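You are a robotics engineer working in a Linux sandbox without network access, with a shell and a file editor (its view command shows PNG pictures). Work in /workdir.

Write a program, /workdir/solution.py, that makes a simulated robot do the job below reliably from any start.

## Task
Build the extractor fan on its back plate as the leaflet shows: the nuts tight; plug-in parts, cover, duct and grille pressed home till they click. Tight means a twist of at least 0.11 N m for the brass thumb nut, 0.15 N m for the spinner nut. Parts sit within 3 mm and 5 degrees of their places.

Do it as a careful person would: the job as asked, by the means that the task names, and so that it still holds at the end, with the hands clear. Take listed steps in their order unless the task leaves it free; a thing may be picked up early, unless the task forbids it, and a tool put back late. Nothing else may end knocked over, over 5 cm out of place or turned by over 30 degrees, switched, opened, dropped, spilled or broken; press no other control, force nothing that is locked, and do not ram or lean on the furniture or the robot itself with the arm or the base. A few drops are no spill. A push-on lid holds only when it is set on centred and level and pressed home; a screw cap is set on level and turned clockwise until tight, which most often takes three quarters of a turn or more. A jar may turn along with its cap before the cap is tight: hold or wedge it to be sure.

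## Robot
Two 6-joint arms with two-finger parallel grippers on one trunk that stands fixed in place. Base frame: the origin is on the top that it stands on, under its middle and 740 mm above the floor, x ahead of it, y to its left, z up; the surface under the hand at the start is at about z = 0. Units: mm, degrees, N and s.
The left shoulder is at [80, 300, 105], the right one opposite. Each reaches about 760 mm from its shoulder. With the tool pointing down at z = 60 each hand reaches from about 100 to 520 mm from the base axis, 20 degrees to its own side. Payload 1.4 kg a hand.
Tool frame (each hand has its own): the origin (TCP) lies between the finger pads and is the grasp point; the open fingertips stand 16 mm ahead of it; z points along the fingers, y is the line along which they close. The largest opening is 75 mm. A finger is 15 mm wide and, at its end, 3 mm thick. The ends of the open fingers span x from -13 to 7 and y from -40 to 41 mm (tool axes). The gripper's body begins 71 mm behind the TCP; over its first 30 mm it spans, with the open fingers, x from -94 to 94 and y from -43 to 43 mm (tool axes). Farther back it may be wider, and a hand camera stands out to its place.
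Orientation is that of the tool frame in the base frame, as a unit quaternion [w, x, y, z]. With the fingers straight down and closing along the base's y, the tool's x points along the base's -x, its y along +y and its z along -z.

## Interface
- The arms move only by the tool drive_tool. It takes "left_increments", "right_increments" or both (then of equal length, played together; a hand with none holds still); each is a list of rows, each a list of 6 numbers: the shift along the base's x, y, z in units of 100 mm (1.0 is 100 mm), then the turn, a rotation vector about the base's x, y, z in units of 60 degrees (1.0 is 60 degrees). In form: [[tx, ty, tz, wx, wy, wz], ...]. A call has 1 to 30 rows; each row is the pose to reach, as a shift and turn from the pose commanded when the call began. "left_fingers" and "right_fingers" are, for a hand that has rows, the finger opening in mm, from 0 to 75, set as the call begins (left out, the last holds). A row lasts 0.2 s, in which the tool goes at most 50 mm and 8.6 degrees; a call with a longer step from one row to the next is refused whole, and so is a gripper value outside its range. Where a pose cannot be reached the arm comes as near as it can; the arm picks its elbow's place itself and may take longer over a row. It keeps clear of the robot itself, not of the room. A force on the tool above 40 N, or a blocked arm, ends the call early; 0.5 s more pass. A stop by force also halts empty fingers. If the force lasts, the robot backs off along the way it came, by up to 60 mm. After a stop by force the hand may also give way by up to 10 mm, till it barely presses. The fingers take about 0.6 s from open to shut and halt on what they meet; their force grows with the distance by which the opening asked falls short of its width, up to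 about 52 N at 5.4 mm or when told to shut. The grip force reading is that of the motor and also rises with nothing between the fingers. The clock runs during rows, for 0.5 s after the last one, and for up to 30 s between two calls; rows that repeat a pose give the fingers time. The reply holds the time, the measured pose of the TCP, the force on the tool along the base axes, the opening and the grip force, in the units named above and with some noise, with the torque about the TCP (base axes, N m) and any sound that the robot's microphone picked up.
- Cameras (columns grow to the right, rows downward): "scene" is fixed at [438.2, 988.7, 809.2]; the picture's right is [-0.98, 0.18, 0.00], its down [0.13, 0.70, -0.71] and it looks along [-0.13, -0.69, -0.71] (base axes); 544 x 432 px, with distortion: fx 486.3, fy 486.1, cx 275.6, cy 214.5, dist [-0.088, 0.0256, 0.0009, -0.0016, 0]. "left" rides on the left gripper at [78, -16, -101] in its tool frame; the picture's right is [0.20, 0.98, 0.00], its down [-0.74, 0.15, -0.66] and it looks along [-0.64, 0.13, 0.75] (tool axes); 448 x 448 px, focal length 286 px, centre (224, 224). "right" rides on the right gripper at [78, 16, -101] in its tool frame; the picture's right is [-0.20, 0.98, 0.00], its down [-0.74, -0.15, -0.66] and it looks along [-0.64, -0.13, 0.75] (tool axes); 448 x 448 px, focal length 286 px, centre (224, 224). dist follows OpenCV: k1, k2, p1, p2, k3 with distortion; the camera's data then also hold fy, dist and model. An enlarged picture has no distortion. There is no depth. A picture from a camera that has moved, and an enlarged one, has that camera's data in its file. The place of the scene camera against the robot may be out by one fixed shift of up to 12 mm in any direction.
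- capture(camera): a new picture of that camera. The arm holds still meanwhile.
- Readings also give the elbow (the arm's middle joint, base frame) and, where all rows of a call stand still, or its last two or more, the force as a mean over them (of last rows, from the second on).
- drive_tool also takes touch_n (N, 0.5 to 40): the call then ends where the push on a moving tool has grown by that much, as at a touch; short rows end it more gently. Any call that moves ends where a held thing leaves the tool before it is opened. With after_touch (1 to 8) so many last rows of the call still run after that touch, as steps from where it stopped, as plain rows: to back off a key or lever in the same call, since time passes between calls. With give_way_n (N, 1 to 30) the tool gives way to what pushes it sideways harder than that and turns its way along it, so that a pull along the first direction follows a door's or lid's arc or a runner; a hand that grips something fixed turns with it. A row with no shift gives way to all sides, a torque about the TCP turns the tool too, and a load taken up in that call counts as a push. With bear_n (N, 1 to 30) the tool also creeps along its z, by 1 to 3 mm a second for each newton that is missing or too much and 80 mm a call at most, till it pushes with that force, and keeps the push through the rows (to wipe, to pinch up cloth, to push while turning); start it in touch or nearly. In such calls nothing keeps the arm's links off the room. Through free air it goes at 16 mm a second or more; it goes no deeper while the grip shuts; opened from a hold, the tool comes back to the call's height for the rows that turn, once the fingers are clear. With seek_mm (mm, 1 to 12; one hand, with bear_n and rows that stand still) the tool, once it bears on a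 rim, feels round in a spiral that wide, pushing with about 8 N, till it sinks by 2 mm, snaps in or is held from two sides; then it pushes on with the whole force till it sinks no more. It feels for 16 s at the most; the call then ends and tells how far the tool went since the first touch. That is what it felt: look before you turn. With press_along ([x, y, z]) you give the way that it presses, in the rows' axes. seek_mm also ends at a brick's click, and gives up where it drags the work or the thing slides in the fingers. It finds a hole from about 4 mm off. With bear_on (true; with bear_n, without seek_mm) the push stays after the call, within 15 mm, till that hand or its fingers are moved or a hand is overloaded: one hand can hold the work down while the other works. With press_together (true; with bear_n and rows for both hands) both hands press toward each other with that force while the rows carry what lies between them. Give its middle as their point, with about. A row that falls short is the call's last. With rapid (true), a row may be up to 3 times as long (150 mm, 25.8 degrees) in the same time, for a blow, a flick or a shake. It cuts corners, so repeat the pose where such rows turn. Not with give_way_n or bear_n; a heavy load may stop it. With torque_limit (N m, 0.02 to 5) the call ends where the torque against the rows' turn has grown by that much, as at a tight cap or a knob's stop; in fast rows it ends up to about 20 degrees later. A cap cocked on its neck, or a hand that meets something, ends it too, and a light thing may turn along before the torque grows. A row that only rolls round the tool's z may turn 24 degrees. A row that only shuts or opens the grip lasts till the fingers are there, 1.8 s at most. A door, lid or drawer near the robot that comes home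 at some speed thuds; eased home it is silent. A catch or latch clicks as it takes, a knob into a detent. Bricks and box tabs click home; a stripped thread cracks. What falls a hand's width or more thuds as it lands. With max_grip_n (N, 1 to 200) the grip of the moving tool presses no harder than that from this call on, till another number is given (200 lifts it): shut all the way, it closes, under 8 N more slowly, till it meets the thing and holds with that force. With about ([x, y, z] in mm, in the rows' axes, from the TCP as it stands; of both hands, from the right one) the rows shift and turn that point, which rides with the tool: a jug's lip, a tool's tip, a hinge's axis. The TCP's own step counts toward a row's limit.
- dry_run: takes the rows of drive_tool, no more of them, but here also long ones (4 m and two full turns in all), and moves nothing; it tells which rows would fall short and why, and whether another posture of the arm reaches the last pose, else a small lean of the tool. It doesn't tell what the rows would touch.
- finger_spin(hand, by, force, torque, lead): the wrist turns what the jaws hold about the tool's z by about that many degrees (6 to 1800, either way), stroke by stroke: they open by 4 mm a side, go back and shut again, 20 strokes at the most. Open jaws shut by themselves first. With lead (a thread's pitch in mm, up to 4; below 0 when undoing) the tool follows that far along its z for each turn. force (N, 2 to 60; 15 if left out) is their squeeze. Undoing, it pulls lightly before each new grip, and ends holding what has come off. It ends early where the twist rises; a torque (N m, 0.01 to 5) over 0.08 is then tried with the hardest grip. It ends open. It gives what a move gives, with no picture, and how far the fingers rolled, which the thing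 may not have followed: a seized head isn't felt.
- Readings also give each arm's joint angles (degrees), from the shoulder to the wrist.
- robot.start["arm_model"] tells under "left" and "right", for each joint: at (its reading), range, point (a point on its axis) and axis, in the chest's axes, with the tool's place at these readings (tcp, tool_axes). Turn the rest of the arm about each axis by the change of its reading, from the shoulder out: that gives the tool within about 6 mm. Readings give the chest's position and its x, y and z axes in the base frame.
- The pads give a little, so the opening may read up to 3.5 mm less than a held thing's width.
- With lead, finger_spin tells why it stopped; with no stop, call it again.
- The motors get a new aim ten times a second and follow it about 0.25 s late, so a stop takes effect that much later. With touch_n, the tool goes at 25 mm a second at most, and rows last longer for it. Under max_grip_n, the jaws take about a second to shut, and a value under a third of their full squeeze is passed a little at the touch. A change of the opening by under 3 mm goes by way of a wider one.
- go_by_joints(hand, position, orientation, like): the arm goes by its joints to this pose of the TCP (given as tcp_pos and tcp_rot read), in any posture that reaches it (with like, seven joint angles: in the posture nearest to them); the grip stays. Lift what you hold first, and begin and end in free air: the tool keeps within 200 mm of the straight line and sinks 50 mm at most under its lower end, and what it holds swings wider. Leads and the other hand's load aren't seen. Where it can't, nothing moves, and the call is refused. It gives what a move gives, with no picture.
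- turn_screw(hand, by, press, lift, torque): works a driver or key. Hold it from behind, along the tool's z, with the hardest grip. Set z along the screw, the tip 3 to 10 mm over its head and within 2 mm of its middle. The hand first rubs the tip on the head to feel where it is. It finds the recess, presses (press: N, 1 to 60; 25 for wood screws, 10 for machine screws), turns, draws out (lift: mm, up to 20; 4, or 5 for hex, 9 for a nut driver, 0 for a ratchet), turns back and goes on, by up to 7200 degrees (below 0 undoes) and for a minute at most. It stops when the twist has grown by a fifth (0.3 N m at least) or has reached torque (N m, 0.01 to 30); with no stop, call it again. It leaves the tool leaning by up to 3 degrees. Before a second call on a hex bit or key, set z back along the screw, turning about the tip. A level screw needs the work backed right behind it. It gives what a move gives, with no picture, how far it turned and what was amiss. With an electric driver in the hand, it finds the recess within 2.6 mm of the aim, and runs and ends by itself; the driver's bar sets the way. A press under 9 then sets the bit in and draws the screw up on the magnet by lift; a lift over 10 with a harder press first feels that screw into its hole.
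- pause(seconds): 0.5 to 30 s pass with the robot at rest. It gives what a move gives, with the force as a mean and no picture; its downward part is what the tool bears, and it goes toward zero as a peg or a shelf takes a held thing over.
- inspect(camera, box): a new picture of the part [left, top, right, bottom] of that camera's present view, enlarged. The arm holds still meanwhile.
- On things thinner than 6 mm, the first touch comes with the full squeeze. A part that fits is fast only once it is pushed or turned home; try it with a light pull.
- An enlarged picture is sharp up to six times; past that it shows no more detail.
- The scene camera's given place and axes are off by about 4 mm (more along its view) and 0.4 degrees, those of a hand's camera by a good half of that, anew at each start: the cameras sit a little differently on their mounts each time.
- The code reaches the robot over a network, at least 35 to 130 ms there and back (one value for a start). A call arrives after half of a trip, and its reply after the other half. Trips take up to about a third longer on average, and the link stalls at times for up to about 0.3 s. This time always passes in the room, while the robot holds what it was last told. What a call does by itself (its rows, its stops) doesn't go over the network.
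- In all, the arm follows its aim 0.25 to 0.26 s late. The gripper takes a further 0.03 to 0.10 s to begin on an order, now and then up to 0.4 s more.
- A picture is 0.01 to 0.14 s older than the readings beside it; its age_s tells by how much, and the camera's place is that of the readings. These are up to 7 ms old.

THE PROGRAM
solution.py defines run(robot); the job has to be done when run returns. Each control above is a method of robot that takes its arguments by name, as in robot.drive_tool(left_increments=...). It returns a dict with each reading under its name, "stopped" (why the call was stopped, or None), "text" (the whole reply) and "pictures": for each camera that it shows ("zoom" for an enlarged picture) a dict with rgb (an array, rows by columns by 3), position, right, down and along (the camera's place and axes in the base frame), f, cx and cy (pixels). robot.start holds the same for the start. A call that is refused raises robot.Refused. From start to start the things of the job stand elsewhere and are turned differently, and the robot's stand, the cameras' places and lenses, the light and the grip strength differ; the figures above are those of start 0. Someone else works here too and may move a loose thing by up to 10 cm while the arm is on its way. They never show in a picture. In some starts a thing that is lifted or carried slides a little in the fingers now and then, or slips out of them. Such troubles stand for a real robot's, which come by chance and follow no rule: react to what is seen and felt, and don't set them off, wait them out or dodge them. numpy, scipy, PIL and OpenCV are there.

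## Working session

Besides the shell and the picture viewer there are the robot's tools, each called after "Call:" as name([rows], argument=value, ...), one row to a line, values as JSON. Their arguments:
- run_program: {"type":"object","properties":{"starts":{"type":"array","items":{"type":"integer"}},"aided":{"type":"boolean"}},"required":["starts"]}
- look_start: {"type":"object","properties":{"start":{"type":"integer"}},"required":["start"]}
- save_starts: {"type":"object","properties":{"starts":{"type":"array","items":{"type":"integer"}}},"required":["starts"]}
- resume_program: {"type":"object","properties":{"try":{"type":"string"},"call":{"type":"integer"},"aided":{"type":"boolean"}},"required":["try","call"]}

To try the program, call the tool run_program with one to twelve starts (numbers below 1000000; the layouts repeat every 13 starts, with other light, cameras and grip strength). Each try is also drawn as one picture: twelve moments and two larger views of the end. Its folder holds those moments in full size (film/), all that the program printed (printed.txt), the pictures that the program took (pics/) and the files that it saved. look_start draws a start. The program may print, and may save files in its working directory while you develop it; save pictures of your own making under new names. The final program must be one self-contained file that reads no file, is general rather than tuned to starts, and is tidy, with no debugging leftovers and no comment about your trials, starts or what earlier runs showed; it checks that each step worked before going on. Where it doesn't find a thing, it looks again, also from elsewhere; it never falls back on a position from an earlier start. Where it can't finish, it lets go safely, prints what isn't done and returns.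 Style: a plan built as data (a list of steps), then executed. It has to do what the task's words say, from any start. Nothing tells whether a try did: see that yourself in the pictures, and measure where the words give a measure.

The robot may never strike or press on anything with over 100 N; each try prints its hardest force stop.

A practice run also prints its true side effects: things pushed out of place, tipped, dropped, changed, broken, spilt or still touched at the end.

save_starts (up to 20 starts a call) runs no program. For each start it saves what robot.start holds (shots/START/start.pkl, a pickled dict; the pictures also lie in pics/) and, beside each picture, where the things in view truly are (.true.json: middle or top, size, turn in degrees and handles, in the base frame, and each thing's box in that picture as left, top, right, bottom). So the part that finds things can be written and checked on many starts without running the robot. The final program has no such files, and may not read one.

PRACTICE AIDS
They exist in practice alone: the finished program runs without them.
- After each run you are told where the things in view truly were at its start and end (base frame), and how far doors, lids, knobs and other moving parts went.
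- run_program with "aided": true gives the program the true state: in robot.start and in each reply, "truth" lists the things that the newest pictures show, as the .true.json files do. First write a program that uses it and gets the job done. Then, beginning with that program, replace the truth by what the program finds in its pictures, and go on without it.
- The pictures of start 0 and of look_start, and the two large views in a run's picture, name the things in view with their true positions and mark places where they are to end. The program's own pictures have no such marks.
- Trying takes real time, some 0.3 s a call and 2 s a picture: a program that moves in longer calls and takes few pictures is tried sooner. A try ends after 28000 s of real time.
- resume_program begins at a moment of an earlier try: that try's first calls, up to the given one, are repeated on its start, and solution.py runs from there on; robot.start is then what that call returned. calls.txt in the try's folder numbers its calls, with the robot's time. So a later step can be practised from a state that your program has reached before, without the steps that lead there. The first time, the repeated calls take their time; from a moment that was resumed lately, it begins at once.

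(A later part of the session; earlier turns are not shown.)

```bash
cd /workdir; cat src/e_arm.py src/f_gauge.py src/g_room.py
```

```text
# ---------------------------------------------------------------------------------------------- arms

LIMITS = np.array([[-148, 173], [-88, 118], [2, 175], [-88, 88], [2, 178], [-118, 118]], float)
UPPER_ARM, FOREARM, FOREARM_ANGLE, WRIST_DROP = 264.0, np.hypot(245, 60), np.degrees(np.arctan2(245, 60)), 74.0
WRIST_TO_TCP = np.array([44.0, 0.0, 166.26])
WIDE_F, WIDE_SIZE = 286.0, 448
MOUNTS = {"left": twist([78.18, -16.14, -99.42, -34.37, -27.98, 74.69]),
          "right": twist([78.18, 16.12, -99.92, -29.53, -36.18, 96.82])}

# Friction leaves each joint this far short of its aim. A pulse, a one-row jerk of the aim, moves it by
# PULSE_GAIN times what the pulse has beyond PULSE_START (backward, forward).
FRICTION = np.array([0.45, 1.1, 0.75, 0.7, 0.65, 0.5])
STIFFNESS = np.array([80, 80, 80, 10, 10, 10]) * 1000 * np.radians(1)  # N mm for a degree of lag
PULSE_START = np.array([[0.65, 0.65], [2.2, 2.0], [1.55, 1.07], [1.1, 1.1], [1.0, 1.0], [0.9, 0.9]])
PULSE_GAIN = np.array([0.3, 0.55, 0.55, 0.36, 0.38, 0.38])

# What readings leave out: the joints' offsets, the sag of joints 2 to 5 under weight, the shift and lean of the
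# arm's foot, and a twist of the camera's mount.
FLAW_MEAN = np.r_[0, 0, 0, 0, 0, 0, 0.45, 1.0, 2.4, 4.5, 0, 0, 0, 0, -0.7, 0, 0, 0, 0, 0, 0]
FLAW_SPREAD = np.r_[0.4, 0.5, 0.7, 3, 1, 2, 0.15, 0.4, 1.2, 2, 15, 5, 3, 0.8, 0.8, 2, 2, 2, 0.15, 0.15, 0.15]


def upright(degrees):
    """The direction in the arm's plane, as (outward, upward), that leans by so much from the vertical."""
    a = np.radians(degrees)
    return np.array([np.sin(a), np.cos(a)])


class Chain:
    """The geometry of one arm with its flaws: where the hand truly is at given readings of the joints."""

    def __init__(self, name, flaws=0 * FLAW_MEAN):
        self.name, self.flaws = name, flaws
        self.side = 1 if name == "left" else -1
        self.foot = twist(np.r_[flaws[10:15], 0] + (60, 300 * self.side, 0, 0, 0, 0))
        self.base = self.foot[:3, 3]
        self.mount = MOUNTS[name] @ twist(flaws[15:])

    def bones(self, q):
        """Shoulder, elbow, wrist joint and wrist middle in the arm's plane, and the hand's turn against that plane."""
        pitch = q[1] + q[2] + q[3] - 180
        points = np.cumsum([(20, 105), UPPER_ARM * upright(q[1]), FOREARM * upright(q[1] + q[2] - 90 + FOREARM_ANGLE),
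                            -WRIST_DROP * upright(pitch)], 0)
        return points, turn(Y * pitch) @ turn(X * self.side * (q[4] - 90)) @ turn(Z * self.side * q[5]) @ DOWN

    def slack(self, q):
        """By how much the joints truly stand beyond their readings."""
        points, R = self.bones(q)
        shoulder, elbow, joint, middle = points[:, 0]
        hand = middle + 60 * R[0, 2]
        loads = [0, elbow + 1.3 * joint + 0.9 * hand - 3.2 * shoulder, 1.3 * joint + 0.9 * hand - 2.2 * elbow,
                 0.9 * hand + 0.4 * middle - 1.3 * joint, -54 * self.side * R[1, 2], 0]
        return self.flaws[:6] + np.r_[0, self.flaws[6:10], 0] * loads / 1000

    def skeleton(self, q):
        """The true points of the joints, and the true pose of the tool."""
        q = q + self.slack(q)
        points, R = self.bones(q)
        swing = self.foot[:3, :3] @ turn(-Z * self.side * q[0])
        points = self.base + points @ swing[:, ::2].T
        return points, pose(points[-1] + swing @ R @ WRIST_TO_TCP, swing @ R)

    def tool(self, q):
        return self.skeleton(q)[1]

    def camera(self, q):
        return self.tool(q) @ self.mount

    def jacobian(self, q, point=np.zeros(3)):
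        """The shift and turn of a point of the tool for one degree of each joint."""
        here = self.tool(q) @ pose(point)
        return np.stack([gap(here, self.tool(q + 0.01 * d) @ pose(point)) * 100 for d in np.eye(6)], 1)

    def solve(self, T, margin=2.0):
        """The joint readings that bring the tool to T, or None if they would come within margin of a limit."""
        T = inverse(self.foot) @ T
        middle = T[:3, 3] - T[:3, :3] @ WRIST_TO_TCP
        azimuth = np.degrees(np.arctan2(middle[1], middle[0]))
        M = turn(-Z * azimuth) @ T[:3, :3] @ DOWN
        pitch, lean, roll = np.degrees([np.arctan2(M[0, 2], M[2, 2]), -np.arcsin(np.clip(M[1, 2], -1, 1)),
                                        np.arctan2(M[1, 0], M[1, 1])])
        span = np.array([norm(middle[:2]) - 20, middle[2] - 105]) + WRIST_DROP * upright(pitch)
        length = norm(span)
        if not 40 < length < UPPER_ARM + FOREARM - 2:
            return None
        direction = np.degrees(np.arctan2(*span))
        upper, fore = (np.degrees(np.arccos((length ** 2 + a * a - b * b) / (2 * a * length)))
                       for a, b in ((UPPER_ARM, FOREARM), (FOREARM, UPPER_ARM)))
        q2, q3 = direction - upper, upper + fore + 90 - FOREARM_ANGLE
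        true = np.array([-self.side * azimuth, q2, q3, pitch + 180 - q2 - q3, 90 + self.side * lean, self.side * roll])
        q = true - self.slack(true - self.slack(true - self.flaws[:6]))
        return q if ((q > LIMITS[:, 0] + margin) & (q < LIMITS[:, 1] - margin)).all() else None


class Arm:
    """Moves one arm by joint angles, and makes up for the friction in its joints."""

    def __init__(self, robot, name):
        self.robot, self.name = robot, name
        self.ideal, self.chain = Chain(name), Chain(name, FLAW_MEAN)
        self.pulse_start = PULSE_START.copy()
        self.held = self.hold = None
        self.note(robot.start)
        self.home, self.aim, self.aim_known = self.q, self.q, False

    def note(self, reply):
        """Takes in the readings; the finer reading of the tool's place sharpens those of the joints."""
        self.reply = reply
        q = np.delete(reply[f"{self.name}_joint angles"], 2)
        J = self.ideal.jacobian(q)[:3]
        miss = np.array(reply[f"{self.name}_tcp_pos"]) - self.ideal.tool(q)[:3, 3]
        self.q = q + J.T @ np.linalg.solve(J @ J.T + 4 * np.eye(3), miss)
        self.opening = reply[f"{self.name}_grip_width"]
        return reply

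    @property
    def tool(self):
        return self.chain.tool(self.q)

    @property
    def camera(self):
        return self.chain.camera(self.q)

    def picture(self, box=None):
        if box is None:
            return View(self.robot.capture(camera=self.name)["pictures"][self.name])
        return View(self.robot.inspect(camera=self.name, box=box)["pictures"]["zoom"])

    def drive(self, aims, fingers=None, **options):
        """Plays joint aims as rows. Gives the reason of an early stop, or None."""
        for first in range(0, len(aims), 30):
            origin = self.ideal.tool(self.aim)
            rows = [gap(origin, self.ideal.tool(q)) / np.repeat([100, 60], 3) for q in aims[first:first + 30]]
            orders = {f"{self.name}_increments": np.round(rows, 6).tolist()}
            if fingers is not None:
                orders[f"{self.name}_fingers"] = float(np.clip(fingers, 0, 75))
            reply = self.note(self.robot.drive_tool(**orders, **options))
            self.aim = aims[first + len(rows) - 1]
            if reply["stopped"] or "bear_n" in options:
                self.aim, self.aim_known = self.q, False
                return reply["stopped"]
        return None

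    def anchor(self):
        """Makes the aim known again after a call that changed it by itself. The hand must be in free air."""
        if not self.aim_known:
            q = np.clip(self.q, LIMITS[:, 0] + 0.5, LIMITS[:, 1] - 0.5)
            T = self.ideal.tool(q)
            self.note(self.robot.go_by_joints(hand=self.name, position=T[:3, 3].tolist(), like=np.insert(q, 2, 0).tolist(),
                                              orientation=np.roll(Rotation.from_matrix(T[:3, :3]).as_quat(), 1).tolist()))
            self.aim, self.aim_known = q, True

    def rows_along(self, path, speed, spin=5.0):
        """Aims that follow a path of joint angles, easing in and out, by at most speed mm and spin degrees a row."""
        path = np.array(path)
        poses = [self.ideal.tool(q) for q in path]
        steps = np.array([gap(A, B) for A, B in zip(poses, poses[1:])])
        effort = np.maximum(norm(steps[:, :3]) / speed, norm(steps[:, 3:]) / min(spin, speed / 3))
        effort = np.r_[0, np.cumsum(np.maximum(effort, abs(np.diff(path, axis=0)).max(1) / (spin + 2)) + 1e-9)]
        count = int(effort[-1] + 2.5)
        ramp = np.minimum(np.arange(count) + 0.7, count - np.arange(count) - 0.5).clip(0, 2.5)
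        times = np.r_[0, np.cumsum(ramp)] / ramp.sum() * effort[-1]
        aims = np.stack([np.interp(times, effort, joint) for joint in path.T], 1)
        lead = FRICTION * np.clip(np.diff(aims, axis=0) / 0.02, -1, 1)
        return list(np.clip(aims[1:] + lead, LIMITS[:, 0] + 0.3, LIMITS[:, 1] - 0.3))

    def follow(self, path, speed=36.0, **options):
        rows = self.rows_along([self.q, *path], speed)
        return self.drive(rows + [rows[-1]] * 2 + [path[-1]], **options)

    def pulse(self, step):
        """Moves the joints by a small step, and learns how hard a pulse each one needs."""
        before, joints, way = self.q, np.arange(6), (step > 0).astype(int)
        size = self.pulse_start[joints, way] + np.minimum(abs(step) / PULSE_GAIN, 2.2)
        jerk = np.clip(before + np.sign(step) * size, LIMITS[:, 0] + 0.3, LIMITS[:, 1] - 0.3)
        self.drive([jerk, before + np.clip(step, -0.8, 0.8)])
        short = (np.minimum(abs(step), 2.2 * PULSE_GAIN) - np.sign(step) * (self.q - before)) * (step != 0)
        self.pulse_start[joints, way] += 0.4 * np.clip(short / PULSE_GAIN, -0.6, 0.6)
        self.pulse_start = np.clip(self.pulse_start, 0.5 * PULSE_START, 1.5 * PULSE_START)

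    def line(self, goal, start=None, margin=1.0):
        """Joint angles along the straight way of the tool to a goal, or None if a part of it is out of reach."""
        start = self.tool if start is None else start
        step = gap(start, goal)
        shares = np.linspace(0, 1, int(max(norm(step[:3]) / 6, norm(step[3:]) / 4)) + 2)[1:]
        path = [self.chain.solve(between(start, goal, share), margin) for share in shares]
        return None if any(q is None for q in path) else path

    def trim(self, goal, point, within, lean=0.6, turn_within=0.3, above=0.0):
        """Brings a point of the tool to where it is at the goal pose, by pulses.

        The shoulder joint, which moves the tool up and down, is left short so that the point stays about `above`
        mm higher. The wrist does the fine work. Gives the angle of the shoulder at which the goal is reached.
        """
        J = self.chain.jacobian(self.q, point)
        weights = np.array([20, 20, 20, 1, 1, 0.5 / turn_within])
        for _ in range(14):
            error = gap(self.tool @ pose(point), goal @ pose(point))
            for joints in ([1, 3, 4, 5], [0, 1, 3, 4, 5], [1, 2, 3, 4, 5], [0, 1, 2, 3, 4, 5]):
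                step = np.zeros(6)
                step[joints] = np.linalg.lstsq(J[:, joints] * weights[:, None], error * weights, rcond=None)[0]
                reached = self.q + step
                if (norm((error - J @ step)[3:5]) < lean
                        and ((reached > LIMITS[:, 0] + 0.8) & (reached < LIMITS[:, 1] - 0.8)).all()):
                    break
            shoulder = self.q[1] + step[1]
            step[1] += above / J[2, 1]
            sideways = norm(J[:2].T) * abs(step)
            needed = (sideways > 0.6 * within) | (abs(step) > [9, 9, 9, 9, 9, turn_within])
            needed[1] = abs(step[1] * J[2, 1]) > max(1.0, 0.45 * above)
            if not needed[[1, 5]].any() and norm(J[:2] @ (step * (np.arange(6) != 1))) < within or not needed.any():
                break
            self.pulse(step * needed)
        return shoulder

    def lower(self, shoulder):
        """Goes the last few mm by the shoulder joint alone, while friction holds the others where they are."""
        only = np.eye(6)[1]
        step = shoulder - self.q[1]
        if abs(step) > 1.0:
            lead = 0.55 * np.sign(step) * FRICTION[1]
            self.drive([self.q + only * (share * step + lead) for share in (0.4, 0.7, 0.9, 1, 1)] + [self.q + only * step])
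        else:
            self.pulse(only * step)

    def strain(self, force, point):
        """How far beyond the joints their aims must lie for a point of the tool to push with a force."""
        return np.degrees(self.chain.jacobian(self.q, point)[:3].T @ force) / STIFFNESS

    def push(self, goal, force, point, rows=8):
        """Goes for some joint angles while the push of a point of the tool grows to a force."""
        strain = self.strain(force, point)
        step = goal - self.q + strain + FRICTION * np.clip((goal - self.q + strain) / 0.3, -1, 1)
        shares = np.r_[np.linspace(0, 1, rows + 1)[1:], 1, 1]
        return self.drive([np.clip(self.aim + share * (self.q + step - self.aim), *(LIMITS + (0.3, -0.3)).T) for share in shares])

    def relax(self):
        """Takes the strain out of the joints."""
        self.drive([self.aim + share * (self.q - self.aim) for share in (0.3, 0.6, 0.85, 1)])

    def grip(self, opening, rows=3, **options):
        return self.drive([self.aim] * rows, fingers=opening, **options)


# ---------------------------------------------------------------------------------------------- calibration

@dataclass
class Sighting:
    """A camera's pose in the plate's frame, as fitted to a picture taken at the joint readings q."""
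    arm: Arm
    q: np.ndarray
    camera: np.ndarray
    spread: np.ndarray
    match: float


def hand_body(camera, mount, opening):
    return Body(hand_model(round(opening)), camera @ inverse(mount), unsure=True)


def plate_guesses(view, camera):
    """Poses of the plate that pairs of red and yellow patches suggest."""
    def middles(hue):
        outlines = [view.spot(camera, p, SOCKET_TOP - 2)[:, :2] for p in patches(view.hues[hue], 15)]
        return [np.array(cv2.minAreaRect(o.astype(np.float32))[0]) for o in outlines]

    guesses = []
    for red in middles("red"):
        for yellow in middles("yellow"):
            if 30 < norm(yellow - red) < 52:
                yaw = np.degrees(np.arctan2(*(yellow - red)[::-1])) - 90
                guesses.append(standing(*red, yaw) @ standing(-SOCKET_X, 0))
    return guesses


def acquire_plate(view, camera, mount, opening, expected=None):
    """The camera's pose in the plate's frame, found from a rough pose. Gives None if the plate is not seen."""
    plate, tries = [Body(PLATE, np.eye(4))], []
    for guess in plate_guesses(view, camera) + ([] if expected is None else [expected]):
        for yaw in (0, -4, 4, -8, 8):
            rough = standing(SOCKET_X, 0, yaw) @ standing(-SOCKET_X, 0) @ inverse(guess) @ camera
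            edges = expected_edges(view, rough, plate, [hand_body(rough, mount, opening)])
            if len(edges.points) > 150:
                shift, merit = best_shift(edges, rough, 12)
                tries.append((merit, rough @ pose(R=turn(np.degrees([shift[1], -shift[0], 0]) / view.f))))
    for _, rough in sorted(tries, key=lambda t: -t[0])[:3]:
        result = fit([view], rough, plate, [hand_body(rough, mount, opening)], np.eye(4), [20, 20, 20, 4, 4, 4],
                     [10, 7, 5, 3, 2, 1])
        if result.match > 0.7 and result.count > 150:
            return inverse(result.move) @ rough, result
    return None


class Gauge:
    """Finds the flaws of both arms, and the pose of the plate, from all sightings of the plate."""

    NOISE = np.array([0.4, 0.4, 0.25, 0.05, 0.05, 0.07])

    def __init__(self, arms):
        self.arms, self.sightings, self.plate = arms, [], None
        self.mounts = {arm: (FLAW_MEAN[15:], FLAW_SPREAD[15:]) for arm in arms}

    def misses(self, state):
        to_plate = inverse(standing(*state[:3]))
        chains = {arm: Chain(arm.name, flaws) for arm, flaws in zip(self.arms, state[3:].reshape(len(self.arms), -1))}
        misses = [(chain.flaws - np.r_[FLAW_MEAN[:15], self.mounts[arm][0]]) / np.r_[FLAW_SPREAD[:15], self.mounts[arm][1]]
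                  for arm, chain in chains.items()]
        misses += [(chain.tool(arm.home)[:3, 3] - arm.ideal.tool(arm.home)[:3, 3]) / 3 for arm, chain in chains.items()]
        misses += [twist_of(to_plate @ chains[s.arm].camera(s.q) @ inverse(s.camera)) / np.hypot(s.spread, self.NOISE)
                   for s in self.sightings]
        return np.concatenate(misses)

    def solve(self):
        if self.plate is None:
            first = self.sightings[0]
            self.plate = first.arm.chain.camera(first.q) @ inverse(first.camera)
        state = np.concatenate([self.plate[:2, 3], [yaw_of(self.plate)]] + [arm.chain.flaws for arm in self.arms])
        state = adjust(self.misses, state, 3)
        self.plate = standing(*state[:3])
        for arm, flaws in zip(self.arms, state[3:].reshape(len(self.arms), -1)):
            arm.chain = Chain(arm.name, flaws)
        return state


# ---------------------------------------------------------------------------------------------- free space

TRAVEL_HEIGHT, TRAVEL_MARGIN = 105.0, 25.0


def arm_balls(chain, q):
    """Balls (x, y, z, radius) that cover the arm behind the hand: the camera and wrist first, the upper arm last."""
    (shoulder, elbow, joint, middle), T = chain.skeleton(q)
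    aside = -16 * chain.side
    hand = carry(T, [(84, aside, -108), (50, aside, -118), (18, aside, -122), (-44, 0, -120)])
    links = [a + (b - a) * share for a, b in ((joint, elbow), (elbow, shoulder)) for share in (0, 0.2, 0.4, 0.6, 0.8)]
    return np.c_[np.vstack([hand, middle, links]), [22, 16, 16, 48, 42, 42, 36, 36, 36, 42, 50, 42, 38, 38, 42]]


def distance_to(bodies, points, radii=0.0, limit=40.0):
    """The least distance, up to limit, between some balls and some bodies."""
    radii = np.broadcast_to(radii, len(points))
    low, high = points.min(0) - radii.max(), points.max(0) + radii.max()
    for body in bodies:
        model, middle = body.model, body.middle
        if norm(middle - np.clip(middle, low, high)) < model.reach + limit:
            own = (points - body.T[:3, 3]) @ body.T[:3, :3]
            to_box = norm(own - np.clip(own, model.low, model.high))
            near = to_box - radii < limit
            if near.any():
                apart = model.distance(own[near])
                limit = min(limit, (np.where(to_box[near] > 0, np.maximum(apart, to_box[near]), apart) - radii[near]).min())
    return limit


@dataclass
class Space:
    """What one arm must keep clear of, with its fingers at some opening and a load (a body in the tool's frame)."""
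    arm: Arm
    bodies: list
    other_arm: np.ndarray
    opening: float
    load: Body = None

    def points(self, T):
        cloud = hand_model(round(self.opening)).cloud
        return carry(T, cloud if self.load is None else np.vstack([cloud, carry(self.load.T, self.load.model.cloud)]))

    def measure(self, q):
        """The clearance from all things, the height of the hand's or the load's lowest point, and the tool's place."""
        T, balls = self.arm.chain.tool(q), arm_balls(self.arm.chain, q)
        points = self.points(T)
        behind_fingers = np.flatnonzero(hand_model(round(self.opening)).cloud[:, 2] < -40)
        clear = min(distance_to(self.bodies, points), distance_to(self.bodies, balls[:10, :3], balls[:10, 3]),
                    (balls[:10, 2] - balls[:10, 3]).min() - 4, points[behind_fingers, 2].min() - 4)
        coarse = np.c_[points[::12], np.full(len(points[::12]), 8.0)]
        for one, other in ((np.vstack([coarse, balls]), self.other_arm), (np.vstack([coarse, balls[:4]]), balls[11:])):
            clear = min(clear, (norm(one[:, None, :3] - other[:, :3]) - one[:, 3:] - other[:, 3]).min())
        return clear, points[:, 2].min(), T[:3, 3]

    def free(self, q, margin=TRAVEL_MARGIN, height=TRAVEL_MARGIN):
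        if q is None:
            return False
        clear, low, _ = self.measure(q)
        return clear >= margin and low >= height

    def raised(self, q, height, reach=np.inf):
        """Joint angles that lift everything held to the height, drawn in to reach, with as little tilt as will do."""
        T = self.arm.chain.tool(q)
        out = (T[:3, 3] - T[:3, :3] @ WRIST_TO_TCP - self.arm.chain.base) * (1, 1, 0)
        T = shifted(T, -unit(out) * max(0, norm(out) - reach))
        for tilt in range(0, 61, 6):
            tilted = pose(T[:3, 3], turn(np.cross(unit(out), Z) * tilt) @ T[:3, :3])
            lifted = self.arm.chain.solve(shifted(tilted, Z * max(0, height - self.points(tilted)[:, 2].min())))
            if lifted is not None:
                return lifted
        return q

    def route(self, start, goal):
        """A path of joint angles that runs high and clear of everything, or None."""
        ends = [self.measure(q) for q in (start, goal)]

        def passable(path):
            for q in path[::-1]:
                clear, low, at = self.measure(q)
                if (clear < min(TRAVEL_MARGIN, *(c - 3 + 0.12 * norm(at - p) for c, _, p in ends))
                        or low < min(TRAVEL_HEIGHT, *(h - 12 + 0.6 * norm((at - p)[:2]) for _, h, p in ends))):
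                    return False
            return True

        def vias():
            yield []
            for height, reach in ((120, np.inf), (160, np.inf), (130, 330), (220, np.inf), (190, 270), (300, 330)):
                first, last = self.raised(start, height, reach), self.raised(goal, height, reach)
                yield from ([first, last], [first, np.r_[first[:4], last[4:]], last], [first, np.r_[last[:4], first[4:]], last])
                yield [self.raised(start, 120), first, last, self.raised(goal, 120)]

        for via in vias():
            corners = [start, *via, goal]
            path = np.concatenate([np.linspace(a, b, int(abs(b - a).max() / 3) + 2)[1:] for a, b in zip(corners, corners[1:])])
            if passable(path):
                return list(path)
        return None
```

```bash
cd /workdir; cat src/h_grips.py src/i_bench.py src/j_survey.py src/k_handling.py
```

```text
# ---------------------------------------------------------------------------------------------- grips

@dataclass
class Hold:
    """A place to grip a part: where the fingertips' middle goes, the way they close (an azimuth) and the width."""
    at: tuple
    azimuth: float
    width: float
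    cost: float = 0.0


def all_round(height, width):
    return [Hold((0, 0, height), azimuth, width) for azimuth in range(0, 360, 12)]


def across_box(height, along_x, along_y):
    return [Hold((0, 0, height), azimuth, along_y if azimuth % 180 else along_x) for azimuth in range(0, 360, 90)]


@dataclass(eq=False)
class Kind:
    """A kind of part. It looks the same after a turn by `period` degrees (0: any turn)."""
    name: str
    count: int
    period: float
    hues: tuple
    holds: list

    @property
    def model(self):
        return MODELS[self.name]


KINDS = {kind.name: kind for kind in (
    Kind("grommet", 3, 0, ("grey",), all_round(2.5, 16)),
    Kind("motor", 1, 120, ("grey", "wood"), all_round(18, 42)),
    Kind("thumb nut", 3, 0, ("yellow", "wood"), all_round(13, 17)),
    Kind("damp sensor", 1, 180, ("grey",), across_box(12, 20, 18)),
    Kind("timer", 1, 180, ("red",), across_box(14, 28, 16)),
    Kind("capacitor", 1, 0, ("yellow", "wood"), all_round(15, 18)),
    Kind("cover", 1, 180, ("grey",), [Hold((0, y, 20), azimuth, 44, abs(y) / 3)
                                      for y in (0, -25, 25, -48, 48) for azimuth in (0, 180)]),
    Kind("impeller", 1, 60, ("blue",), all_round(19.5, 38.5)),
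    Kind("spinner nut", 1, 0, ("grey",), all_round(4.5, 26)),
    Kind("duct", 1, 0, ("grey",), [Hold(61 * heading(azimuth) + 72 * Z, azimuth + flip, 3)
                                   for azimuth in range(0, 360, 12) for flip in (0, 180)]),
    Kind("grille", 1, 0, ("grey",), all_round(12.5, 34.5)))}


@dataclass(eq=False)
class Part:
    """A part and its pose: in the base frame when loose, the tool's when held, and the plate's when fitted."""
    kind: Kind
    T: np.ndarray
    merit: float = 0.0

    def body(self, frame=np.eye(4), unsure=False):
        return Body(self.kind.model, frame @ self.T, unsure)


@dataclass(eq=False)
class Grip:
    """The tool's pose in a part's frame, and how far back along the fingers its approach begins."""
    kind: Kind
    T: np.ndarray
    tilt: float
    width: float
    back: float
    cost: float

    @property
    def opening(self):
        return min(75.0, self.width + 16)

    @cached_property
    def fits(self):
        """Whether the open hand is clear of the part itself."""
        hand = hand_model(round(self.opening))
        return min(self.kind.model.distance(carry(self.T, hand.cloud)).min(),
                   hand.distance(carry(inverse(self.T), self.kind.model.cloud)).min()) > 1.2


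TILTS = (0, 8, -8, 16, -16, 24, -24, 31, -31, 38, -38, 44, -44, 50, -50)


@lru_cache(None)
def grips_of(kind):
    """The grips of a kind of part, the upright ones first. A grip is tilted about the line along which it closes."""
    grips = []
    for hold in kind.holds:
        for tilt in TILTS:
            R = turn(Z * (hold.azimuth - 90)) @ turn(Y * tilt) @ DOWN
            tcp = np.array(hold.at, float) - R @ (0, 0, TIP - 4)
            tcp[2] += hold.at[2] - min((tcp + R @ (x, 0, TIP))[2] for x in (FINGER[0][1], 7))
            back = min(kind.model.high[2] - hold.at[2] + 15, 38) / -R[2, 2]
            grips.append(Grip(kind, pose(tcp, R), tilt, hold.width, back, abs(tilt) + hold.cost))
    return sorted(grips, key=lambda grip: grip.cost)


# ---------------------------------------------------------------------------------------------- bench

class Trouble(Exception):
    """A step did not work out."""


class Bench:
    """What is known of the table and the things on it, and the moves between them."""

    def __init__(self, robot):
        self.robot = robot
        self.arms = self.left, self.right = Arm(robot, "left"), Arm(robot, "right")
        self.gauge = Gauge(self.arms)
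        self.plate = self.work = self.leaflet = None
        self.loose, self.fitted = [], []

    def fixtures(self):
        bodies = [Body(MAST, np.eye(4), True)] + [Body(ARM_FOOT, pose(arm.chain.base * (1, 1, 0)), True) for arm in self.arms]
        return bodies + ([] if self.leaflet is None else [Body(LEAFLET, self.leaflet, True)])

    def assembly(self, unsure=False):
        if self.plate is None:
            return []
        return [Body(PLATE, self.plate, unsure)] + [part.body(self.plate, unsure) for part in self.fitted]

    def scenery(self, but=None, unsure=False):
        return self.fixtures() + self.assembly(unsure) + [part.body(unsure=unsure) for part in self.loose if part is not but]

    def other(self, arm):
        return self.right if arm is self.left else self.left

    def space(self, arm, opening=None, but=None, loaded=True):
        other = self.other(arm)
        return Space(arm, self.scenery(but), arm_balls(other.chain, other.q), arm.opening if opening is None else opening,
                     arm.held.body() if loaded and arm.held else None)

    def travel(self, arm, goal, fingers=None):
        """Moves an arm through free air to some joint angles."""
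        path = self.space(arm, max(arm.opening, fingers or 0)).route(arm.q, goal)
        if path is None:
            raise Trouble(f"the {arm.name} arm has no clear way")
        arm.anchor()
        if arm.follow(path, fingers=fingers):
            raise Trouble(f"the {arm.name} arm was stopped on its way")

    def slide(self, arm, goal, speed=12.0, **options):
        """Moves the tool straight to a pose. Gives the reason of an early stop, or None."""
        path = arm.line(goal)
        if path is None:
            raise Trouble(f"the {arm.name} arm cannot reach")
        return arm.follow(path, speed, **options)

    def close_view(self, arm, points, least=75):
        """An enlarged picture of some points."""
        pixels = WIDE_F * (lambda p: p[:, :2] / np.maximum(p[:, 2:], 1))(carry(inverse(arm.camera), points)) + WIDE_SIZE / 2
        side = np.clip(np.ptp(pixels, axis=0).max() + 24, least, WIDE_SIZE)
        corner = np.clip((pixels.min(0) + pixels.max(0) - side) / 2, 0, WIDE_SIZE - side)
        return arm.picture([int(v) for v in (*corner, *(corner.astype(int) + int(side)))])

    def hand(self, arm):
        return Body(hand_model(round(arm.opening)), arm.tool, unsure=True)


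# ---------------------------------------------------------------------------------------------- survey

def gaze(chain, target, yaw, pitch, lean, distance):
    """Joint angles at which the camera sees a target from a distance, in the part of its picture above the fingers."""
    out = target - chain.base
    R = turn(Z * np.degrees(np.arctan2(out[1], out[0]))) @ turn(-Y * pitch) @ turn(X * lean) @ turn(Z * yaw) @ DOWN
    return chain.solve(pose(target - R @ carry(chain.mount, distance * unit(np.array([0, -0.45, 1.0]))), R), 4.0)


class Surveyor(Bench):
    """Finds the things on the table, and the flaws of the arms."""

    def viewpoints(self, arm, target, distances, steepness=0.55):
        """Free postures from which the camera looks down on a target."""
        space = self.space(arm)
        for yaw, pitch, lean, distance in product((0, -35, 35, -70, 70, -100, 100), (0, 15, 30, 45), (0, -20, 20), distances):
            q = gaze(arm.chain, target, yaw, pitch, lean, distance)
            if q is not None and unit(arm.chain.camera(q)[:3, 3] - target)[2] > steepness and space.free(q, 35, 60):
                yield q

    def sight_plate(self, arm, view):
        """Adds a picture to those that gauge the arm, if it shows the plate."""
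        found = acquire_plate(view, arm.camera, arm.chain.mount, arm.opening, self.gauge.plate)
        if found:
            self.gauge.sightings.append(Sighting(arm, arm.q, found[0], found[1].spread, found[1].match))
            self.gauge.solve()
            self.plate = self.gauge.plate
        return bool(found)

    def calibrate(self, arm, wanted):
        """Looks at the plate from postures that differ as much as they can."""
        options = list(self.viewpoints(arm, carry(self.plate, (25, 0, DECK)), (220, 280, 340)))
        for _ in range(wanted + 4):
            taken = [s.q for s in self.gauge.sightings if s.arm is arm]
            if len(taken) >= wanted or not options:
                break
            novelty = [min(norm((q - old) * (1, 1, 1, 1, 1.5, 0.5)) for old in taken or [arm.q]) for q in options]
            self.travel(arm, options.pop(np.argmax(novelty)))
            self.sight_plate(arm, arm.picture())


# ---------------------------------------------------------------------------------------------- handling

def limit_cost(q):
    """Grows as joints come near their limits."""
    room = np.minimum(q - LIMITS[:, 0], LIMITS[:, 1] - q)
    return np.maximum(0, 10 - room).sum() + abs(q[5]) / 25


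def way_cost(space, poses, least):
    """The cost of passing through some poses of the tool; infinite if one is out of reach or has too little room."""
    joints = [space.arm.chain.solve(T, 3.0) for T in poses]
    if any(q is None for q in joints):
        return np.inf
    clear = np.inf
    for q in joints:
        clear = min(clear, space.measure(q)[0])
        if clear < least:
            return np.inf
    return max(limit_cost(q) for q in joints) + 40 / (clear + 1)


def backed(T, by):
    return T @ pose((0, 0, -by))


class Handler(Surveyor):
    """Picks parts up and puts them down."""

    def choose_grip(self, arm, part, onward=lambda grip: 0.0):
        """The best grip on a loose part, or None; onward tells the cost of what is to follow with a grip."""
        best, least = None, np.inf
        for grip in grips_of(part.kind):
            if grip.cost >= least:
                break
            T = part.T @ grip.T
            if arm.chain.solve(T) is None or not grip.fits or grip.cost + onward(grip) >= least:
                continue
            space = self.space(arm, grip.opening, but=part)
            cost = grip.cost + onward(grip) + way_cost(space, [backed(T, grip.back * s) for s in (0, 0.5, 1)], 3.0)
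            if cost < least:
                best, least = grip, cost
        return best

    def measure_loose(self, arm, part, span):
        """Fits a loose part to a close picture. Gives its pose and the fit."""
        body, camera = part.body(), arm.camera
        view = self.close_view(arm, carry(part.T, np.vstack([body.model.corners + span * d for d in (X, -X, Y, -Y)])))
        others = [self.hand(arm)] + self.scenery(but=part, unsure=True)
        edges = expected_edges(view, camera, [body], others)
        if len(edges.points) < 12:
            return part.T, Fit(np.eye(4), 0, 0, np.ones(6))
        scale = view.f / norm(body.middle - camera[:3, 3])
        shift, _ = best_shift(edges, camera, span * scale)
        at = view.project(carry(inverse(camera), body.middle)) + shift
        body = body.moved(pose(view.spot(camera, at, body.middle[2]) - body.middle))
        result = fit([view], camera, [body], others, pose(body.middle), [4, 4, 1.5, 0.3, 0.3, 6], [3, 2, 1.2, 0.8])
        return result.move @ body.T, result

    def pick(self, arm, part, grip):
        """Grips a loose part and lifts it clear."""
        self.travel(arm, arm.chain.solve(backed(part.T @ grip.T, grip.back), 1.0), grip.opening)
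        T, result = self.measure_loose(arm, part, 12)
        if result.match < 0.55:
            raise Trouble(f"the {part.kind.name} is not where it was")
        T = standing(*T[:2, 3], yaw_of(T if part.kind.period else part.T), T[2, 3])
        goal = T @ grip.T
        self.slide(arm, shifted(goal, Z * 3))
        arm.lower(arm.trim(goal, np.array([0, 0, TIP - 4]), 0.6, lean=0.7, turn_within=1.0, above=2.0))
        arm.grip(grip.width + 3, 2)
        arm.grip(0, 4, max_grip_n=200)
        arm.held = Part(part.kind, inverse(arm.tool) @ T)
        arm.held.T[1, 3] = inverse(grip.T)[1, 3]
        arm.hold = grip
        self.loose.remove(part)
        self.slide(arm, backed(arm.tool, grip.back))

    def let_go(self, arm, opening):
        """Opens the fingers and draws them back."""
        arm.relax()
        arm.grip(arm.hold.width + 1, 3)
        arm.grip(opening, 2)
        arm.held = None
        self.slide(arm, backed(arm.tool, arm.hold.back))

    def free_spots(self, kind):
        """Places on the table that both hands reach, the roomiest first."""
        spots = [np.array([x, y, 0.0]) for x in range(200, 421, 20) for y in range(-100, 161, 20)]
        things = self.scenery()
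        room = [distance_to(things, spot + Z * np.array([[4.0], [20.0]]), limit=130) for spot in spots]
        merit = [min(r - kind.model.high[1], 70) - 0.4 * max(0, norm(s - self.left.chain.base) - 380)
                 - 0.2 * max(0, norm(s - self.right.chain.base) - 400) for s, r in zip(spots, room)]
        return [spots[k] for k in np.argsort(merit)[::-1] if room[k] > kind.model.high[1] + 15]

    def put_down(self, arm, suits):
        """Stands the held part on a free spot where it suits. Gives the part as it stands there."""
        held, grip = arm.held, arm.hold
        space = self.space(arm, grip.opening, loaded=False)
        for spot in self.free_spots(held.kind)[:40]:
            places = [standing(*spot[:2], yaw) for yaw in range(0, 360, 15)]
            costs = [way_cost(space, [backed(T @ inverse(held.T), grip.back * s) for s in (0, 1)], 8.0) for T in places]
            for k in np.argsort(costs)[:4]:
                part = Part(held.kind, places[k], 1.0)
                if costs[k] < np.inf and suits(part):
                    goal = part.T @ inverse(held.T)
                    self.travel(arm, arm.chain.solve(backed(goal, grip.back), 1.0))
                    self.slide(arm, shifted(goal, Z * 3))
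                    arm.lower(arm.trim(shifted(goal, -2 * Z), held.T[:3, 3], 3.0, lean=1.0, turn_within=3.0, above=5.0))
                    rest = arm.tool @ held.T
                    part.T = standing(*rest[:2, 3], yaw_of(rest))
                    self.loose.append(part)
                    self.let_go(arm, grip.opening)
                    return part
        raise Trouble(f"there is no free spot for the {held.kind.name}")
```

```bash
cd /workdir; cat src/l_fitting.py dev/xlib.py dev/lib.py solution.py
```

```text
# ---------------------------------------------------------------------------------------------- fitting

@dataclass(eq=False)
class Step:
    """One part to fit.

    It comes straight down from `start` mm over its seat, and meets its guide at `entry` mm. The guide belongs to
    the plate, or to the fitted part `onto`. Then it is laid, pressed with some N, or screwed to some N m.
    """
    name: str
    at: tuple
    start: float
    entry: float
    finish: str
    effort: float = 0.0
    onto: str = None

    @property
    def kind(self):
        return KINDS[self.name]

    @property
    def seat(self):
        return pose(self.at)


PITCH, THREAD = 1.0, 6.0


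def facing(yaw):
    """The turn of a tool that points straight down."""
    return turn(Z * yaw) @ DOWN


class Fitter(Handler):
    """Brings held parts home on the plate."""

    def stroke_range(self, axis, height, opening):
        """The longest range of yaw, from its counter-clockwise end, through which the hand can turn about an axis."""
        space = self.space(self.left, opening, loaded=False)
        yaws = np.arange(0, 360, 3)
        free = [way_cost(space, [axis @ pose(Z * (height + h), facing(yaw)) for h in (0, THREAD)], 2.0) < np.inf
                for yaw in yaws]
        lengths = [next(n for n in range(len(yaws)) if not free[k - n]) for k in range(len(yaws))]
        first = yaws[np.argmax(lengths)]
        return first, first - 3 * (max(lengths) - 1)

    def seating(self, step):
        """A function that gives, for a grip, the least cost of fitting the part with it and the part's pose for that."""
        known = {}
        if step.finish == "screw":
            upright = grips_of(step.kind)[0]
            first, last = self.stroke_range(self.plate @ step.seat, upright.T[2, 3], upright.width + 9)

        def cost_of(T, grip):
            key = (T[:3].round(1) + 0.0).tobytes()
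            if key not in known:
                poses = [shifted(self.plate @ T, Z * h) for h in (0, step.entry, step.start)]
                known[key] = way_cost(self.space(self.left, grip.width + 8, loaded=False),
                                      poses + [backed(poses[0], grip.back)], 1.5)
            return known[key]

        @lru_cache(None)
        def best(grip):
            seats = [step.seat @ standing(0, 0, yaw) for yaw in np.arange(0, 360, step.kind.period or 12)]
            if step.finish == "screw":
                seats = [seat for seat in seats if grip.tilt == 0
                         and (first - yaw_of(seat @ grip.T @ pose(R=DOWN))) % 360 < first - last]
            return min(((cost_of(seat @ grip.T, grip), seat) for seat in seats), key=lambda option: option[0],
                       default=(np.inf, None))

        return best

    def fetch(self, step, part):
        """Gets a part into the left hand, by way of a free spot if need be. Gives the pose that it is to have."""
        seating = self.seating(step)

        def direct(part):
            grip = self.choose_grip(self.left, part, lambda grip: seating(grip)[0])
            return grip if grip and abs(grip.tilt) <= 31 else None

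        grip = direct(part)
        if grip is None:
            grips = [(self.choose_grip(arm, part), arm) for arm in self.arms]
            grips = sorted(((grip, arm) for grip, arm in grips if grip), key=lambda option: option[0].cost)
            if not grips:
                raise Trouble(f"no hand can grip the {step.name}")
            grip, arm = grips[0]
            self.park(self.other(arm))
            self.pick(arm, part, grip)
            part = self.put_down(arm, direct)
            self.park(self.right)
            grip = direct(part)
        self.pick(self.left, part, grip)
        return seating(grip)[1]

    def park(self, arm):
        azimuth = 10 * arm.chain.side
        q = arm.chain.solve(pose(arm.chain.base + 200 * heading(azimuth) + 165 * Z, turn(Z * azimuth) @ turn(-8 * Y) @ DOWN))
        if abs(q - arm.q).max() > 5:
            self.travel(arm, q)

    def sight(self, step, seat):
        """Fits the work and the held part to new pictures. Gives the seat's pose as the left hand sees it now."""
        arm = self.left
        camera, tool, held = arm.camera, arm.tool, arm.held
        corners = carry(tool @ held.T, held.kind.model.corners)
        entry = seat @ pose(Z * step.entry)
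        views = [arm.picture(), self.close_view(arm, np.vstack([corners, carry(entry, held.kind.model.corners * (1, 1, 0))]))]
        around = [self.hand(arm)] + [part.body(unsure=True) for part in self.loose]
        hiding = around + [held.body(tool, unsure=True)]
        found = fit(views, camera, [Body(PLATE, self.work)], hiding + [part.body(self.work, True) for part in self.fitted],
                    entry, [3, 3, 3, 0.7, 0.7, 0.7], [3, 2, 1.2, 0.8])
        self.work, seat = found.move @ self.work, found.move @ seat
        for guide in (part for part in self.fitted if part.kind.name == step.onto):
            rest = [Body(PLATE, self.work)] + [part.body(self.work) for part in self.fitted if part is not guide]
            play = fit(views, camera, [guide.body(self.work)], hiding + rest, seat, [0.7, 0.7, 0.2, 0.3, 0.3, 0.5], [2, 1.2, 0.8])
            guide.T, seat = inverse(self.work) @ play.move @ self.work @ guide.T, play.move @ seat
        work = [Body(PLATE, self.work)] + [part.body(self.work) for part in self.fitted]
        grip = fit(views[1:], camera, [held.body(tool)], around + work, tool @ pose(held.T[:3, 3]), [2, 1.5, 1.5, 0.7, 1.5, 1.5],
                   [2.5, 1.5, 1, 0.6])
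        held.T = inverse(tool) @ grip.move @ tool @ held.T
        self.last = (views, camera, work + [held.body(tool)], around, found, grip)
        return seat

    def over(self, seat, height):
        """The tool's pose at which the held part stands at a height over a seat; a round part may keep its turn."""
        held = self.left.held
        yaw = 0 if held.kind.period else yaw_of(inverse(seat) @ self.left.tool @ held.T)
        return seat @ standing(0, 0, yaw, height) @ inverse(held.T)

    def height(self, seat):
        return (inverse(seat) @ self.left.tool @ self.left.held.T)[2, 3]

    def bear_down(self, seat, height, force):
        """Pushes the held part toward a height over its seat."""
        arm = self.left
        goal = arm.chain.solve(self.over(seat, height), -1.0)
        if goal is None or arm.push(goal, -force * Z, arm.held.T[:3, 3], 4 + int(abs(self.height(seat) - height) / 4)):
            raise Trouble(f"the {arm.held.kind.name} cannot be pushed down")

    def enter(self, step, seat):
        """Sets the held part into its guide. Gives the seat's pose as the hand sees it there."""
        arm, self.work, seat = self.left, self.plate, self.plate @ seat
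        self.travel(arm, arm.chain.solve(shifted(seat, Z * step.start) @ inverse(arm.held.T), 0.5))
        seat = self.sight(step, seat)
        self.debug('start', seat)
        for attempt in range(5):
            self.slide(arm, self.over(seat, step.entry + 5), 8.0)
            for _ in range(2):
                seat = self.sight(step, seat)
                shoulder = arm.trim(self.over(seat, step.entry), arm.held.T[:3, 3], 0.25, above=4.0)
            arm.lower(shoulder + 1.3)
            seat = self.sight(step, seat)
            self.debug('lowered', seat)
            self.bear_down(seat, max(0, step.entry - 6), 3)
            seat = self.sight(step, seat)
            self.debug('pushed', seat)
            if self.height(seat) < step.entry - 2.5:
                return seat
            arm.relax()
        raise Trouble(f"the {step.name} does not go in")

    def lay(self, step, seat):
        self.bear_down(seat, 0, 3)
        seat = self.sight(step, seat)
        self.debug('laid', seat)

    def screw(self, step, axis):
        """Turns the held nut down by brisk, lightly gripped strokes, and then tight by a slow, firmly gripped one."""
        arm, opening = self.left, self.left.hold.width + 9
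        here = inverse(axis) @ arm.tool
        lowest = here[2, 3] - self.height(axis)
        first, last = self.stroke_range(axis, lowest, opening)
        print('range', first, last)

        def stroke(end, spin, fingers, press=0.0, **options):
            """Turns the hand about the nut. Gives how far it turned clockwise, and whether the twist stopped it."""
            start = first + 30 - (first + 30 - yaw_of(inverse(axis) @ arm.tool @ pose(R=DOWN))) % 360
            height = lowest + max(0, THREAD - PITCH * turned / 360)
            path = [arm.chain.solve(axis @ pose(Z * height, facing(yaw)), -1.0)
                    for yaw in np.linspace(start, end, int(abs(end - start) / 4) + 2)]
            rows = [q + arm.strain(-press * Z, np.zeros(3)) for q in arm.rows_along(path, 50, spin)]
            stopped = arm.drive([path[0]] * 4 + rows + rows[-1:], fingers, **options)
            if stopped:
                self.debug_stroke(arm, axis, turned, (STIFFNESS * (abs(arm.aim - arm.q) - FRICTION))[5] / 1000); print(stopped)
                arm.grip(opening)
                arm.anchor()
            return (start - yaw_of(inverse(axis) @ arm.tool @ pose(R=DOWN)) + 30) % 360 - 30, bool(stopped)

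        turned, snug = 0, False
        for _ in range(90):
            if snug:
                by, tight = stroke(max(last, first - 40), 1.5, 0, 1.5, max_grip_n=200, torque_limit=2 * step.effort)
                if tight:
                    return
                snug = turned > 360 * THREAD / PITCH
            else:
                by, snug = stroke(last, 7.4, 0, 1.5, max_grip_n=25, torque_limit=0.14)
            turned += by
            self.debug_stroke(arm, axis, turned, (STIFFNESS * (abs(arm.aim - arm.q) - FRICTION))[5] / 1000)
            snug = snug or turned > 360 * (THREAD / PITCH + 0.6)
            stroke(first, 11, opening, rapid=True)
        raise Trouble(f"the {step.name} does not get tight")


PLAN = ([Step("grommet", stud + DECK * Z, 35, 25, "lay") for stud in STUDS]
        + [Step("motor", (0, 0, DECK + 2), 33, 15, "lay")]
        + [Step("thumb nut", stud + (DECK + 13) * Z, 24, 12, "screw", 0.11) for stud in STUDS]
        + [Step(name, (SOCKET_X, y, DECK), 18, 6.3, "press", 15)
           for name, y in (("damp sensor", -40), ("timer", 0), ("capacitor", 40))]
        + [Step("cover", (SOCKET_X, 0, DECK), 42, 4.6, "press", 15),
           Step("impeller", (0, 0, DECK + 37), 52, 43, "lay", onto="motor"),
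           Step("spinner nut", (0, 0, DECK + 67), 22, 13, "screw", 0.15, onto="motor"),
           Step("duct", (0, 0, DECK), 96, 6, "press", 15),
           Step("grille", (0, 0, DECK + 84.2), 18, 7.8, "press", 15, onto="duct")])
"""Helpers for experiments: from xlib import *"""
import sys,os,pickle,time,json; sys.path.insert(0,'/workdir/dev')
from mock import S,NAMES,lib
globals().update({k:v for k,v in vars(S).items() if not k.startswith('__')})
def gaze(chain,target,yaw,pitch,lean,dist,pix=(0,-.45)):
    out=(target-chain.base); az=np.degrees(np.arctan2(out[1],out[0]))
    R=turn(Z*az)@turn(-Y*pitch)@turn(X*lean)@turn(Z*yaw)@DOWN
    return chain.solve(pose(target-R@carry(chain.mount,unit(np.array([*pix,1.]))*dist),R),4)
def park(a,az): return a.chain.solve(pose(a.chain.base+heading(az)*200+Z*165,turn(Z*az)@turn(-Y*8)@DOWN))
def truth_parts(b,layout):
    for t in json.load(open(f'/workdir/shots/{layout}/pics/000_scene.true.json'))['things']:
        T=standing(*t['centre'][:2],t['yaw'])
        if 'leaflet' in t['name']: b.leaflet=T
        else: b.loose.append(Part(KINDS[NAMES[t['name']]],T@pose((0,-11*(t['name']=='fan motor'),0))))
class P(pickle.Pickler):
    def persistent_id(s,o):
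        if o is s.robot: return 'robot'
        if isinstance(o,Kind): return o.name
class U(pickle.Unpickler):
    def persistent_load(s,i): return s.robot if i=='robot' else KINDS[i]
def save(b,name):
    for a in b.arms: a.reply={k:v for k,v in a.reply.items() if k!='pictures'}
    p=P(open(name+'.state','wb')); p.robot=b.robot; p.dump(b); print('saved',name,'at clock %.1f'%max(a.reply['clock'] for a in b.arms))
def restore(robot,path):
    u=U(open(path,'rb')); u.robot=robot; b=u.load()
    if 'cmd' in vars(robot):
        for a in b.arms:
            robot.q[a.name]=a.q; robot.cmd[a.name]=a.ideal.tool(a.aim); robot.w[a.name]=a.opening
            if a.name=='left': robot.ch[a.name]=a.chain
        for body in robot.bodies:
            if len(body.model.solids)==len(PLATE.solids): body.T=b.plate
    r=robot.pause(seconds=0.5)
    for a in b.arms:
        q=a.q; a.note(r)
        if abs(q-a.q).max()>.25: print('restore: q differs',a.name,a.q-q)
    return b
def brief(a,tag=''):
    r=a.reply; n=a.name
    print(tag,'tcp',a.tool[:3,3],'F',r[n+'_wrist_force'],'M',r[n+'_moment'],'w',a.opening,r[n+'_grasp_force'],'|',r['stopped'],'|',[l for l in r['text'].split('\n') if not l.startswith(('left','right','clock','chest'))])
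def show(views,cam,targets,others,name):
    lib.sheet([lib.overlay(S,v,cam,targets,others,2) for v in views],name+'.png',2)
def report(b,arm,plate,seat,name=None):
    views,cam,t,o,f,g=b.last; rel=inverse(plate@seat)@arm.tool@arm.held.T
    print('  sight work %.2f'%f.match,f.spread,'held %.2f'%g.match,g.spread[:3],'in hand',arm.held.T[:3,3],'| rel',rel[:3,3],'lean',np.degrees(rel[:2,2]),'yaw %.1f'%yaw_of(rel))
    if name: show(views,cam,t,o,name)
    return rel
_pulse=Arm.pulse
def _logged(self,step):
    q=self.q; st=self.pulse_start.copy(); _pulse(self,step)
    open('pulses.txt','a').write(json.dumps([self.name,q.tolist(),step.tolist(),(self.q-q).tolist(),st.tolist(),self.held and self.held.kind.name])+'\n')
Arm.pulse=_logged
def extra(a): return [l for l in a.reply['text'].split('\n') if not l.startswith(('left','right','clock','chest'))]
def tru(a,name): return [(t['centre'],t['yaw'],t['tilt']) for t in a.reply.get('truth',[]) if name in t['name']]
_n=[0]
def _debug(b,tag,seat):
    arm=b.left; plate=b.work; seat=inverse(plate)@seat
    _n[0]+=1; views,cam,t,o,f,g=b.last; rel=inverse(plate@seat)@arm.tool@arm.held.T; r=arm.reply
    print('%2d %5.0fs %-8s m %.2f %.2f hand'%(_n[0],r['clock'],tag,f.match,g.match),arm.held.T[:3,3],'rel',rel[:3,3],'lean',np.degrees(rel[:2,2]).round(1),'yaw %.1f'%yaw_of(rel),'F',r[arm.name+'_wrist_force'],*extra(arm))
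    show(views,cam,t,o,'d%02d'%_n[0])
    pickle.dump(dict(tag=tag,kind=arm.held.kind.name,pics=[dict(rgb=v.rgb,f=v.f,cx=v.centre[0]+.5,cy=v.centre[1]+.5,position=v.read[:3,3],right=v.read[:3,0],down=v.read[:3,1],along=v.read[:3,2]) for v in views],cam=inverse(plate)@cam,tool=inverse(plate)@arm.tool,held=arm.held.T,opening=arm.opening,seat=seat,fitted=[(p.kind.name,p.T) for p in b.fitted]),open('d%02d.pkl'%_n[0],'wb'))
Bench.debug=_debug
def nearest(b,st): return min([p for p in b.loose if p.kind is st.kind],key=lambda p:norm(p.T[:2,3]-(300,200)))
def pic(path):
    from PIL import Image
    p=json.load(open(path.replace('.png','.json'))); p['rgb']=np.array(Image.open(path).convert('RGB')); return View(p)
def offline(path):
    u=U(open(path,'rb')); u.robot=None; return u.load()
def _stroke(b,a,axis,turned,twist):
    t=[t for t in a.reply.get('truth',[]) if 'nut' in t['name'] and norm(np.array(t['centre'][:2])-axis[:2,3])<8]
    print('  stroke %.0fs'%a.reply['clock'],round(turned),(inverse(axis)@a.tool)[:3,3].round(1),t and (t[0]['centre'][2],t[0]['yaw']),'tw %.2f'%twist,'Mz',a.reply['left_moment'][2],a.reply['left_grasp_force'],*extra(a))
Bench.debug_stroke=_stroke
import glob,types,sys,numpy as np,cv2
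from PIL import Image
def source(): return ''.join(open(f).read() for f in sorted(glob.glob('/workdir/src/*.py')))
def load():
    open('/tmp/S_mod.py','w').write(source()); sys.path.insert(0,'/tmp'); sys.dont_write_bytecode=True
    import S_mod; return S_mod
np.set_printoptions(precision=2,suppress=True,linewidth=200)
def overlay(S,view,cam,targets,others,scale=1,col=(0,255,255),im=None):
    if im is None: im=cv2.resize(view.rgb,None,fx=scale,fy=scale,interpolation=cv2.INTER_CUBIC)
    e=S.expected_edges(view,cam,targets,others)
    if len(e.points):
        for p in e.pixels(cam)[0]:
            x,y=np.round((p+.5)*scale-.5).astype(int); im[y,x]=col
            if scale>=2: im[y-1:y+1,x-1:x+1]=col
    return im
def sheet(ims,out,cols=3):
    h=max(i.shape[0] for i in ims);w=max(i.shape[1] for i in ims);rows=-(-len(ims)//cols)
    W=np.zeros((h*rows,w*cols,3),np.uint8)
    for k,i in enumerate(ims): W[k//cols*h:k//cols*h+i.shape[0],k%cols*w:k%cols*w+i.shape[1]]=i
    Image.fromarray(W).save(out)
import sys; sys.path.insert(0,'/workdir/dev')
from xlib import *
def run(robot):
    b=restore(robot,'/workdir/runs/023_start4/snug.state'); L,R=b.arms; st=PLAN[4]; L.aim_known=False; L.anchor()
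    b.let_go(L,27); b.fitted.append(Part(st.kind,st.seat))
    for n,st in list(enumerate(PLAN))[5:8]:
        seat=b.fetch(st,nearest(b,st)); print(st.name,'clock',L.reply['clock'],'w',L.opening); save(b,f'held{n}')
        S1=b.enter(st,seat)
        if n==7: break
        b.screw(st,S1)
        b.let_go(L,L.hold.width+9); b.fitted.append(Part(st.kind,seat)); save(b,f'done{n}')
    save(b,'in7')
    for f in (5,8,11,14,18,22,26):
        b.bear_down(S1,0,f); S1=b.sight(st,S1); b.debug('f%d'%f,S1)
        if extra(L): break
    print(tru(L,'sensor'))
    b.let_go(L,L.hold.width+8); b.fitted.append(Part(st.kind,seat)); save(b,f'done{n}'); L.picture()
```

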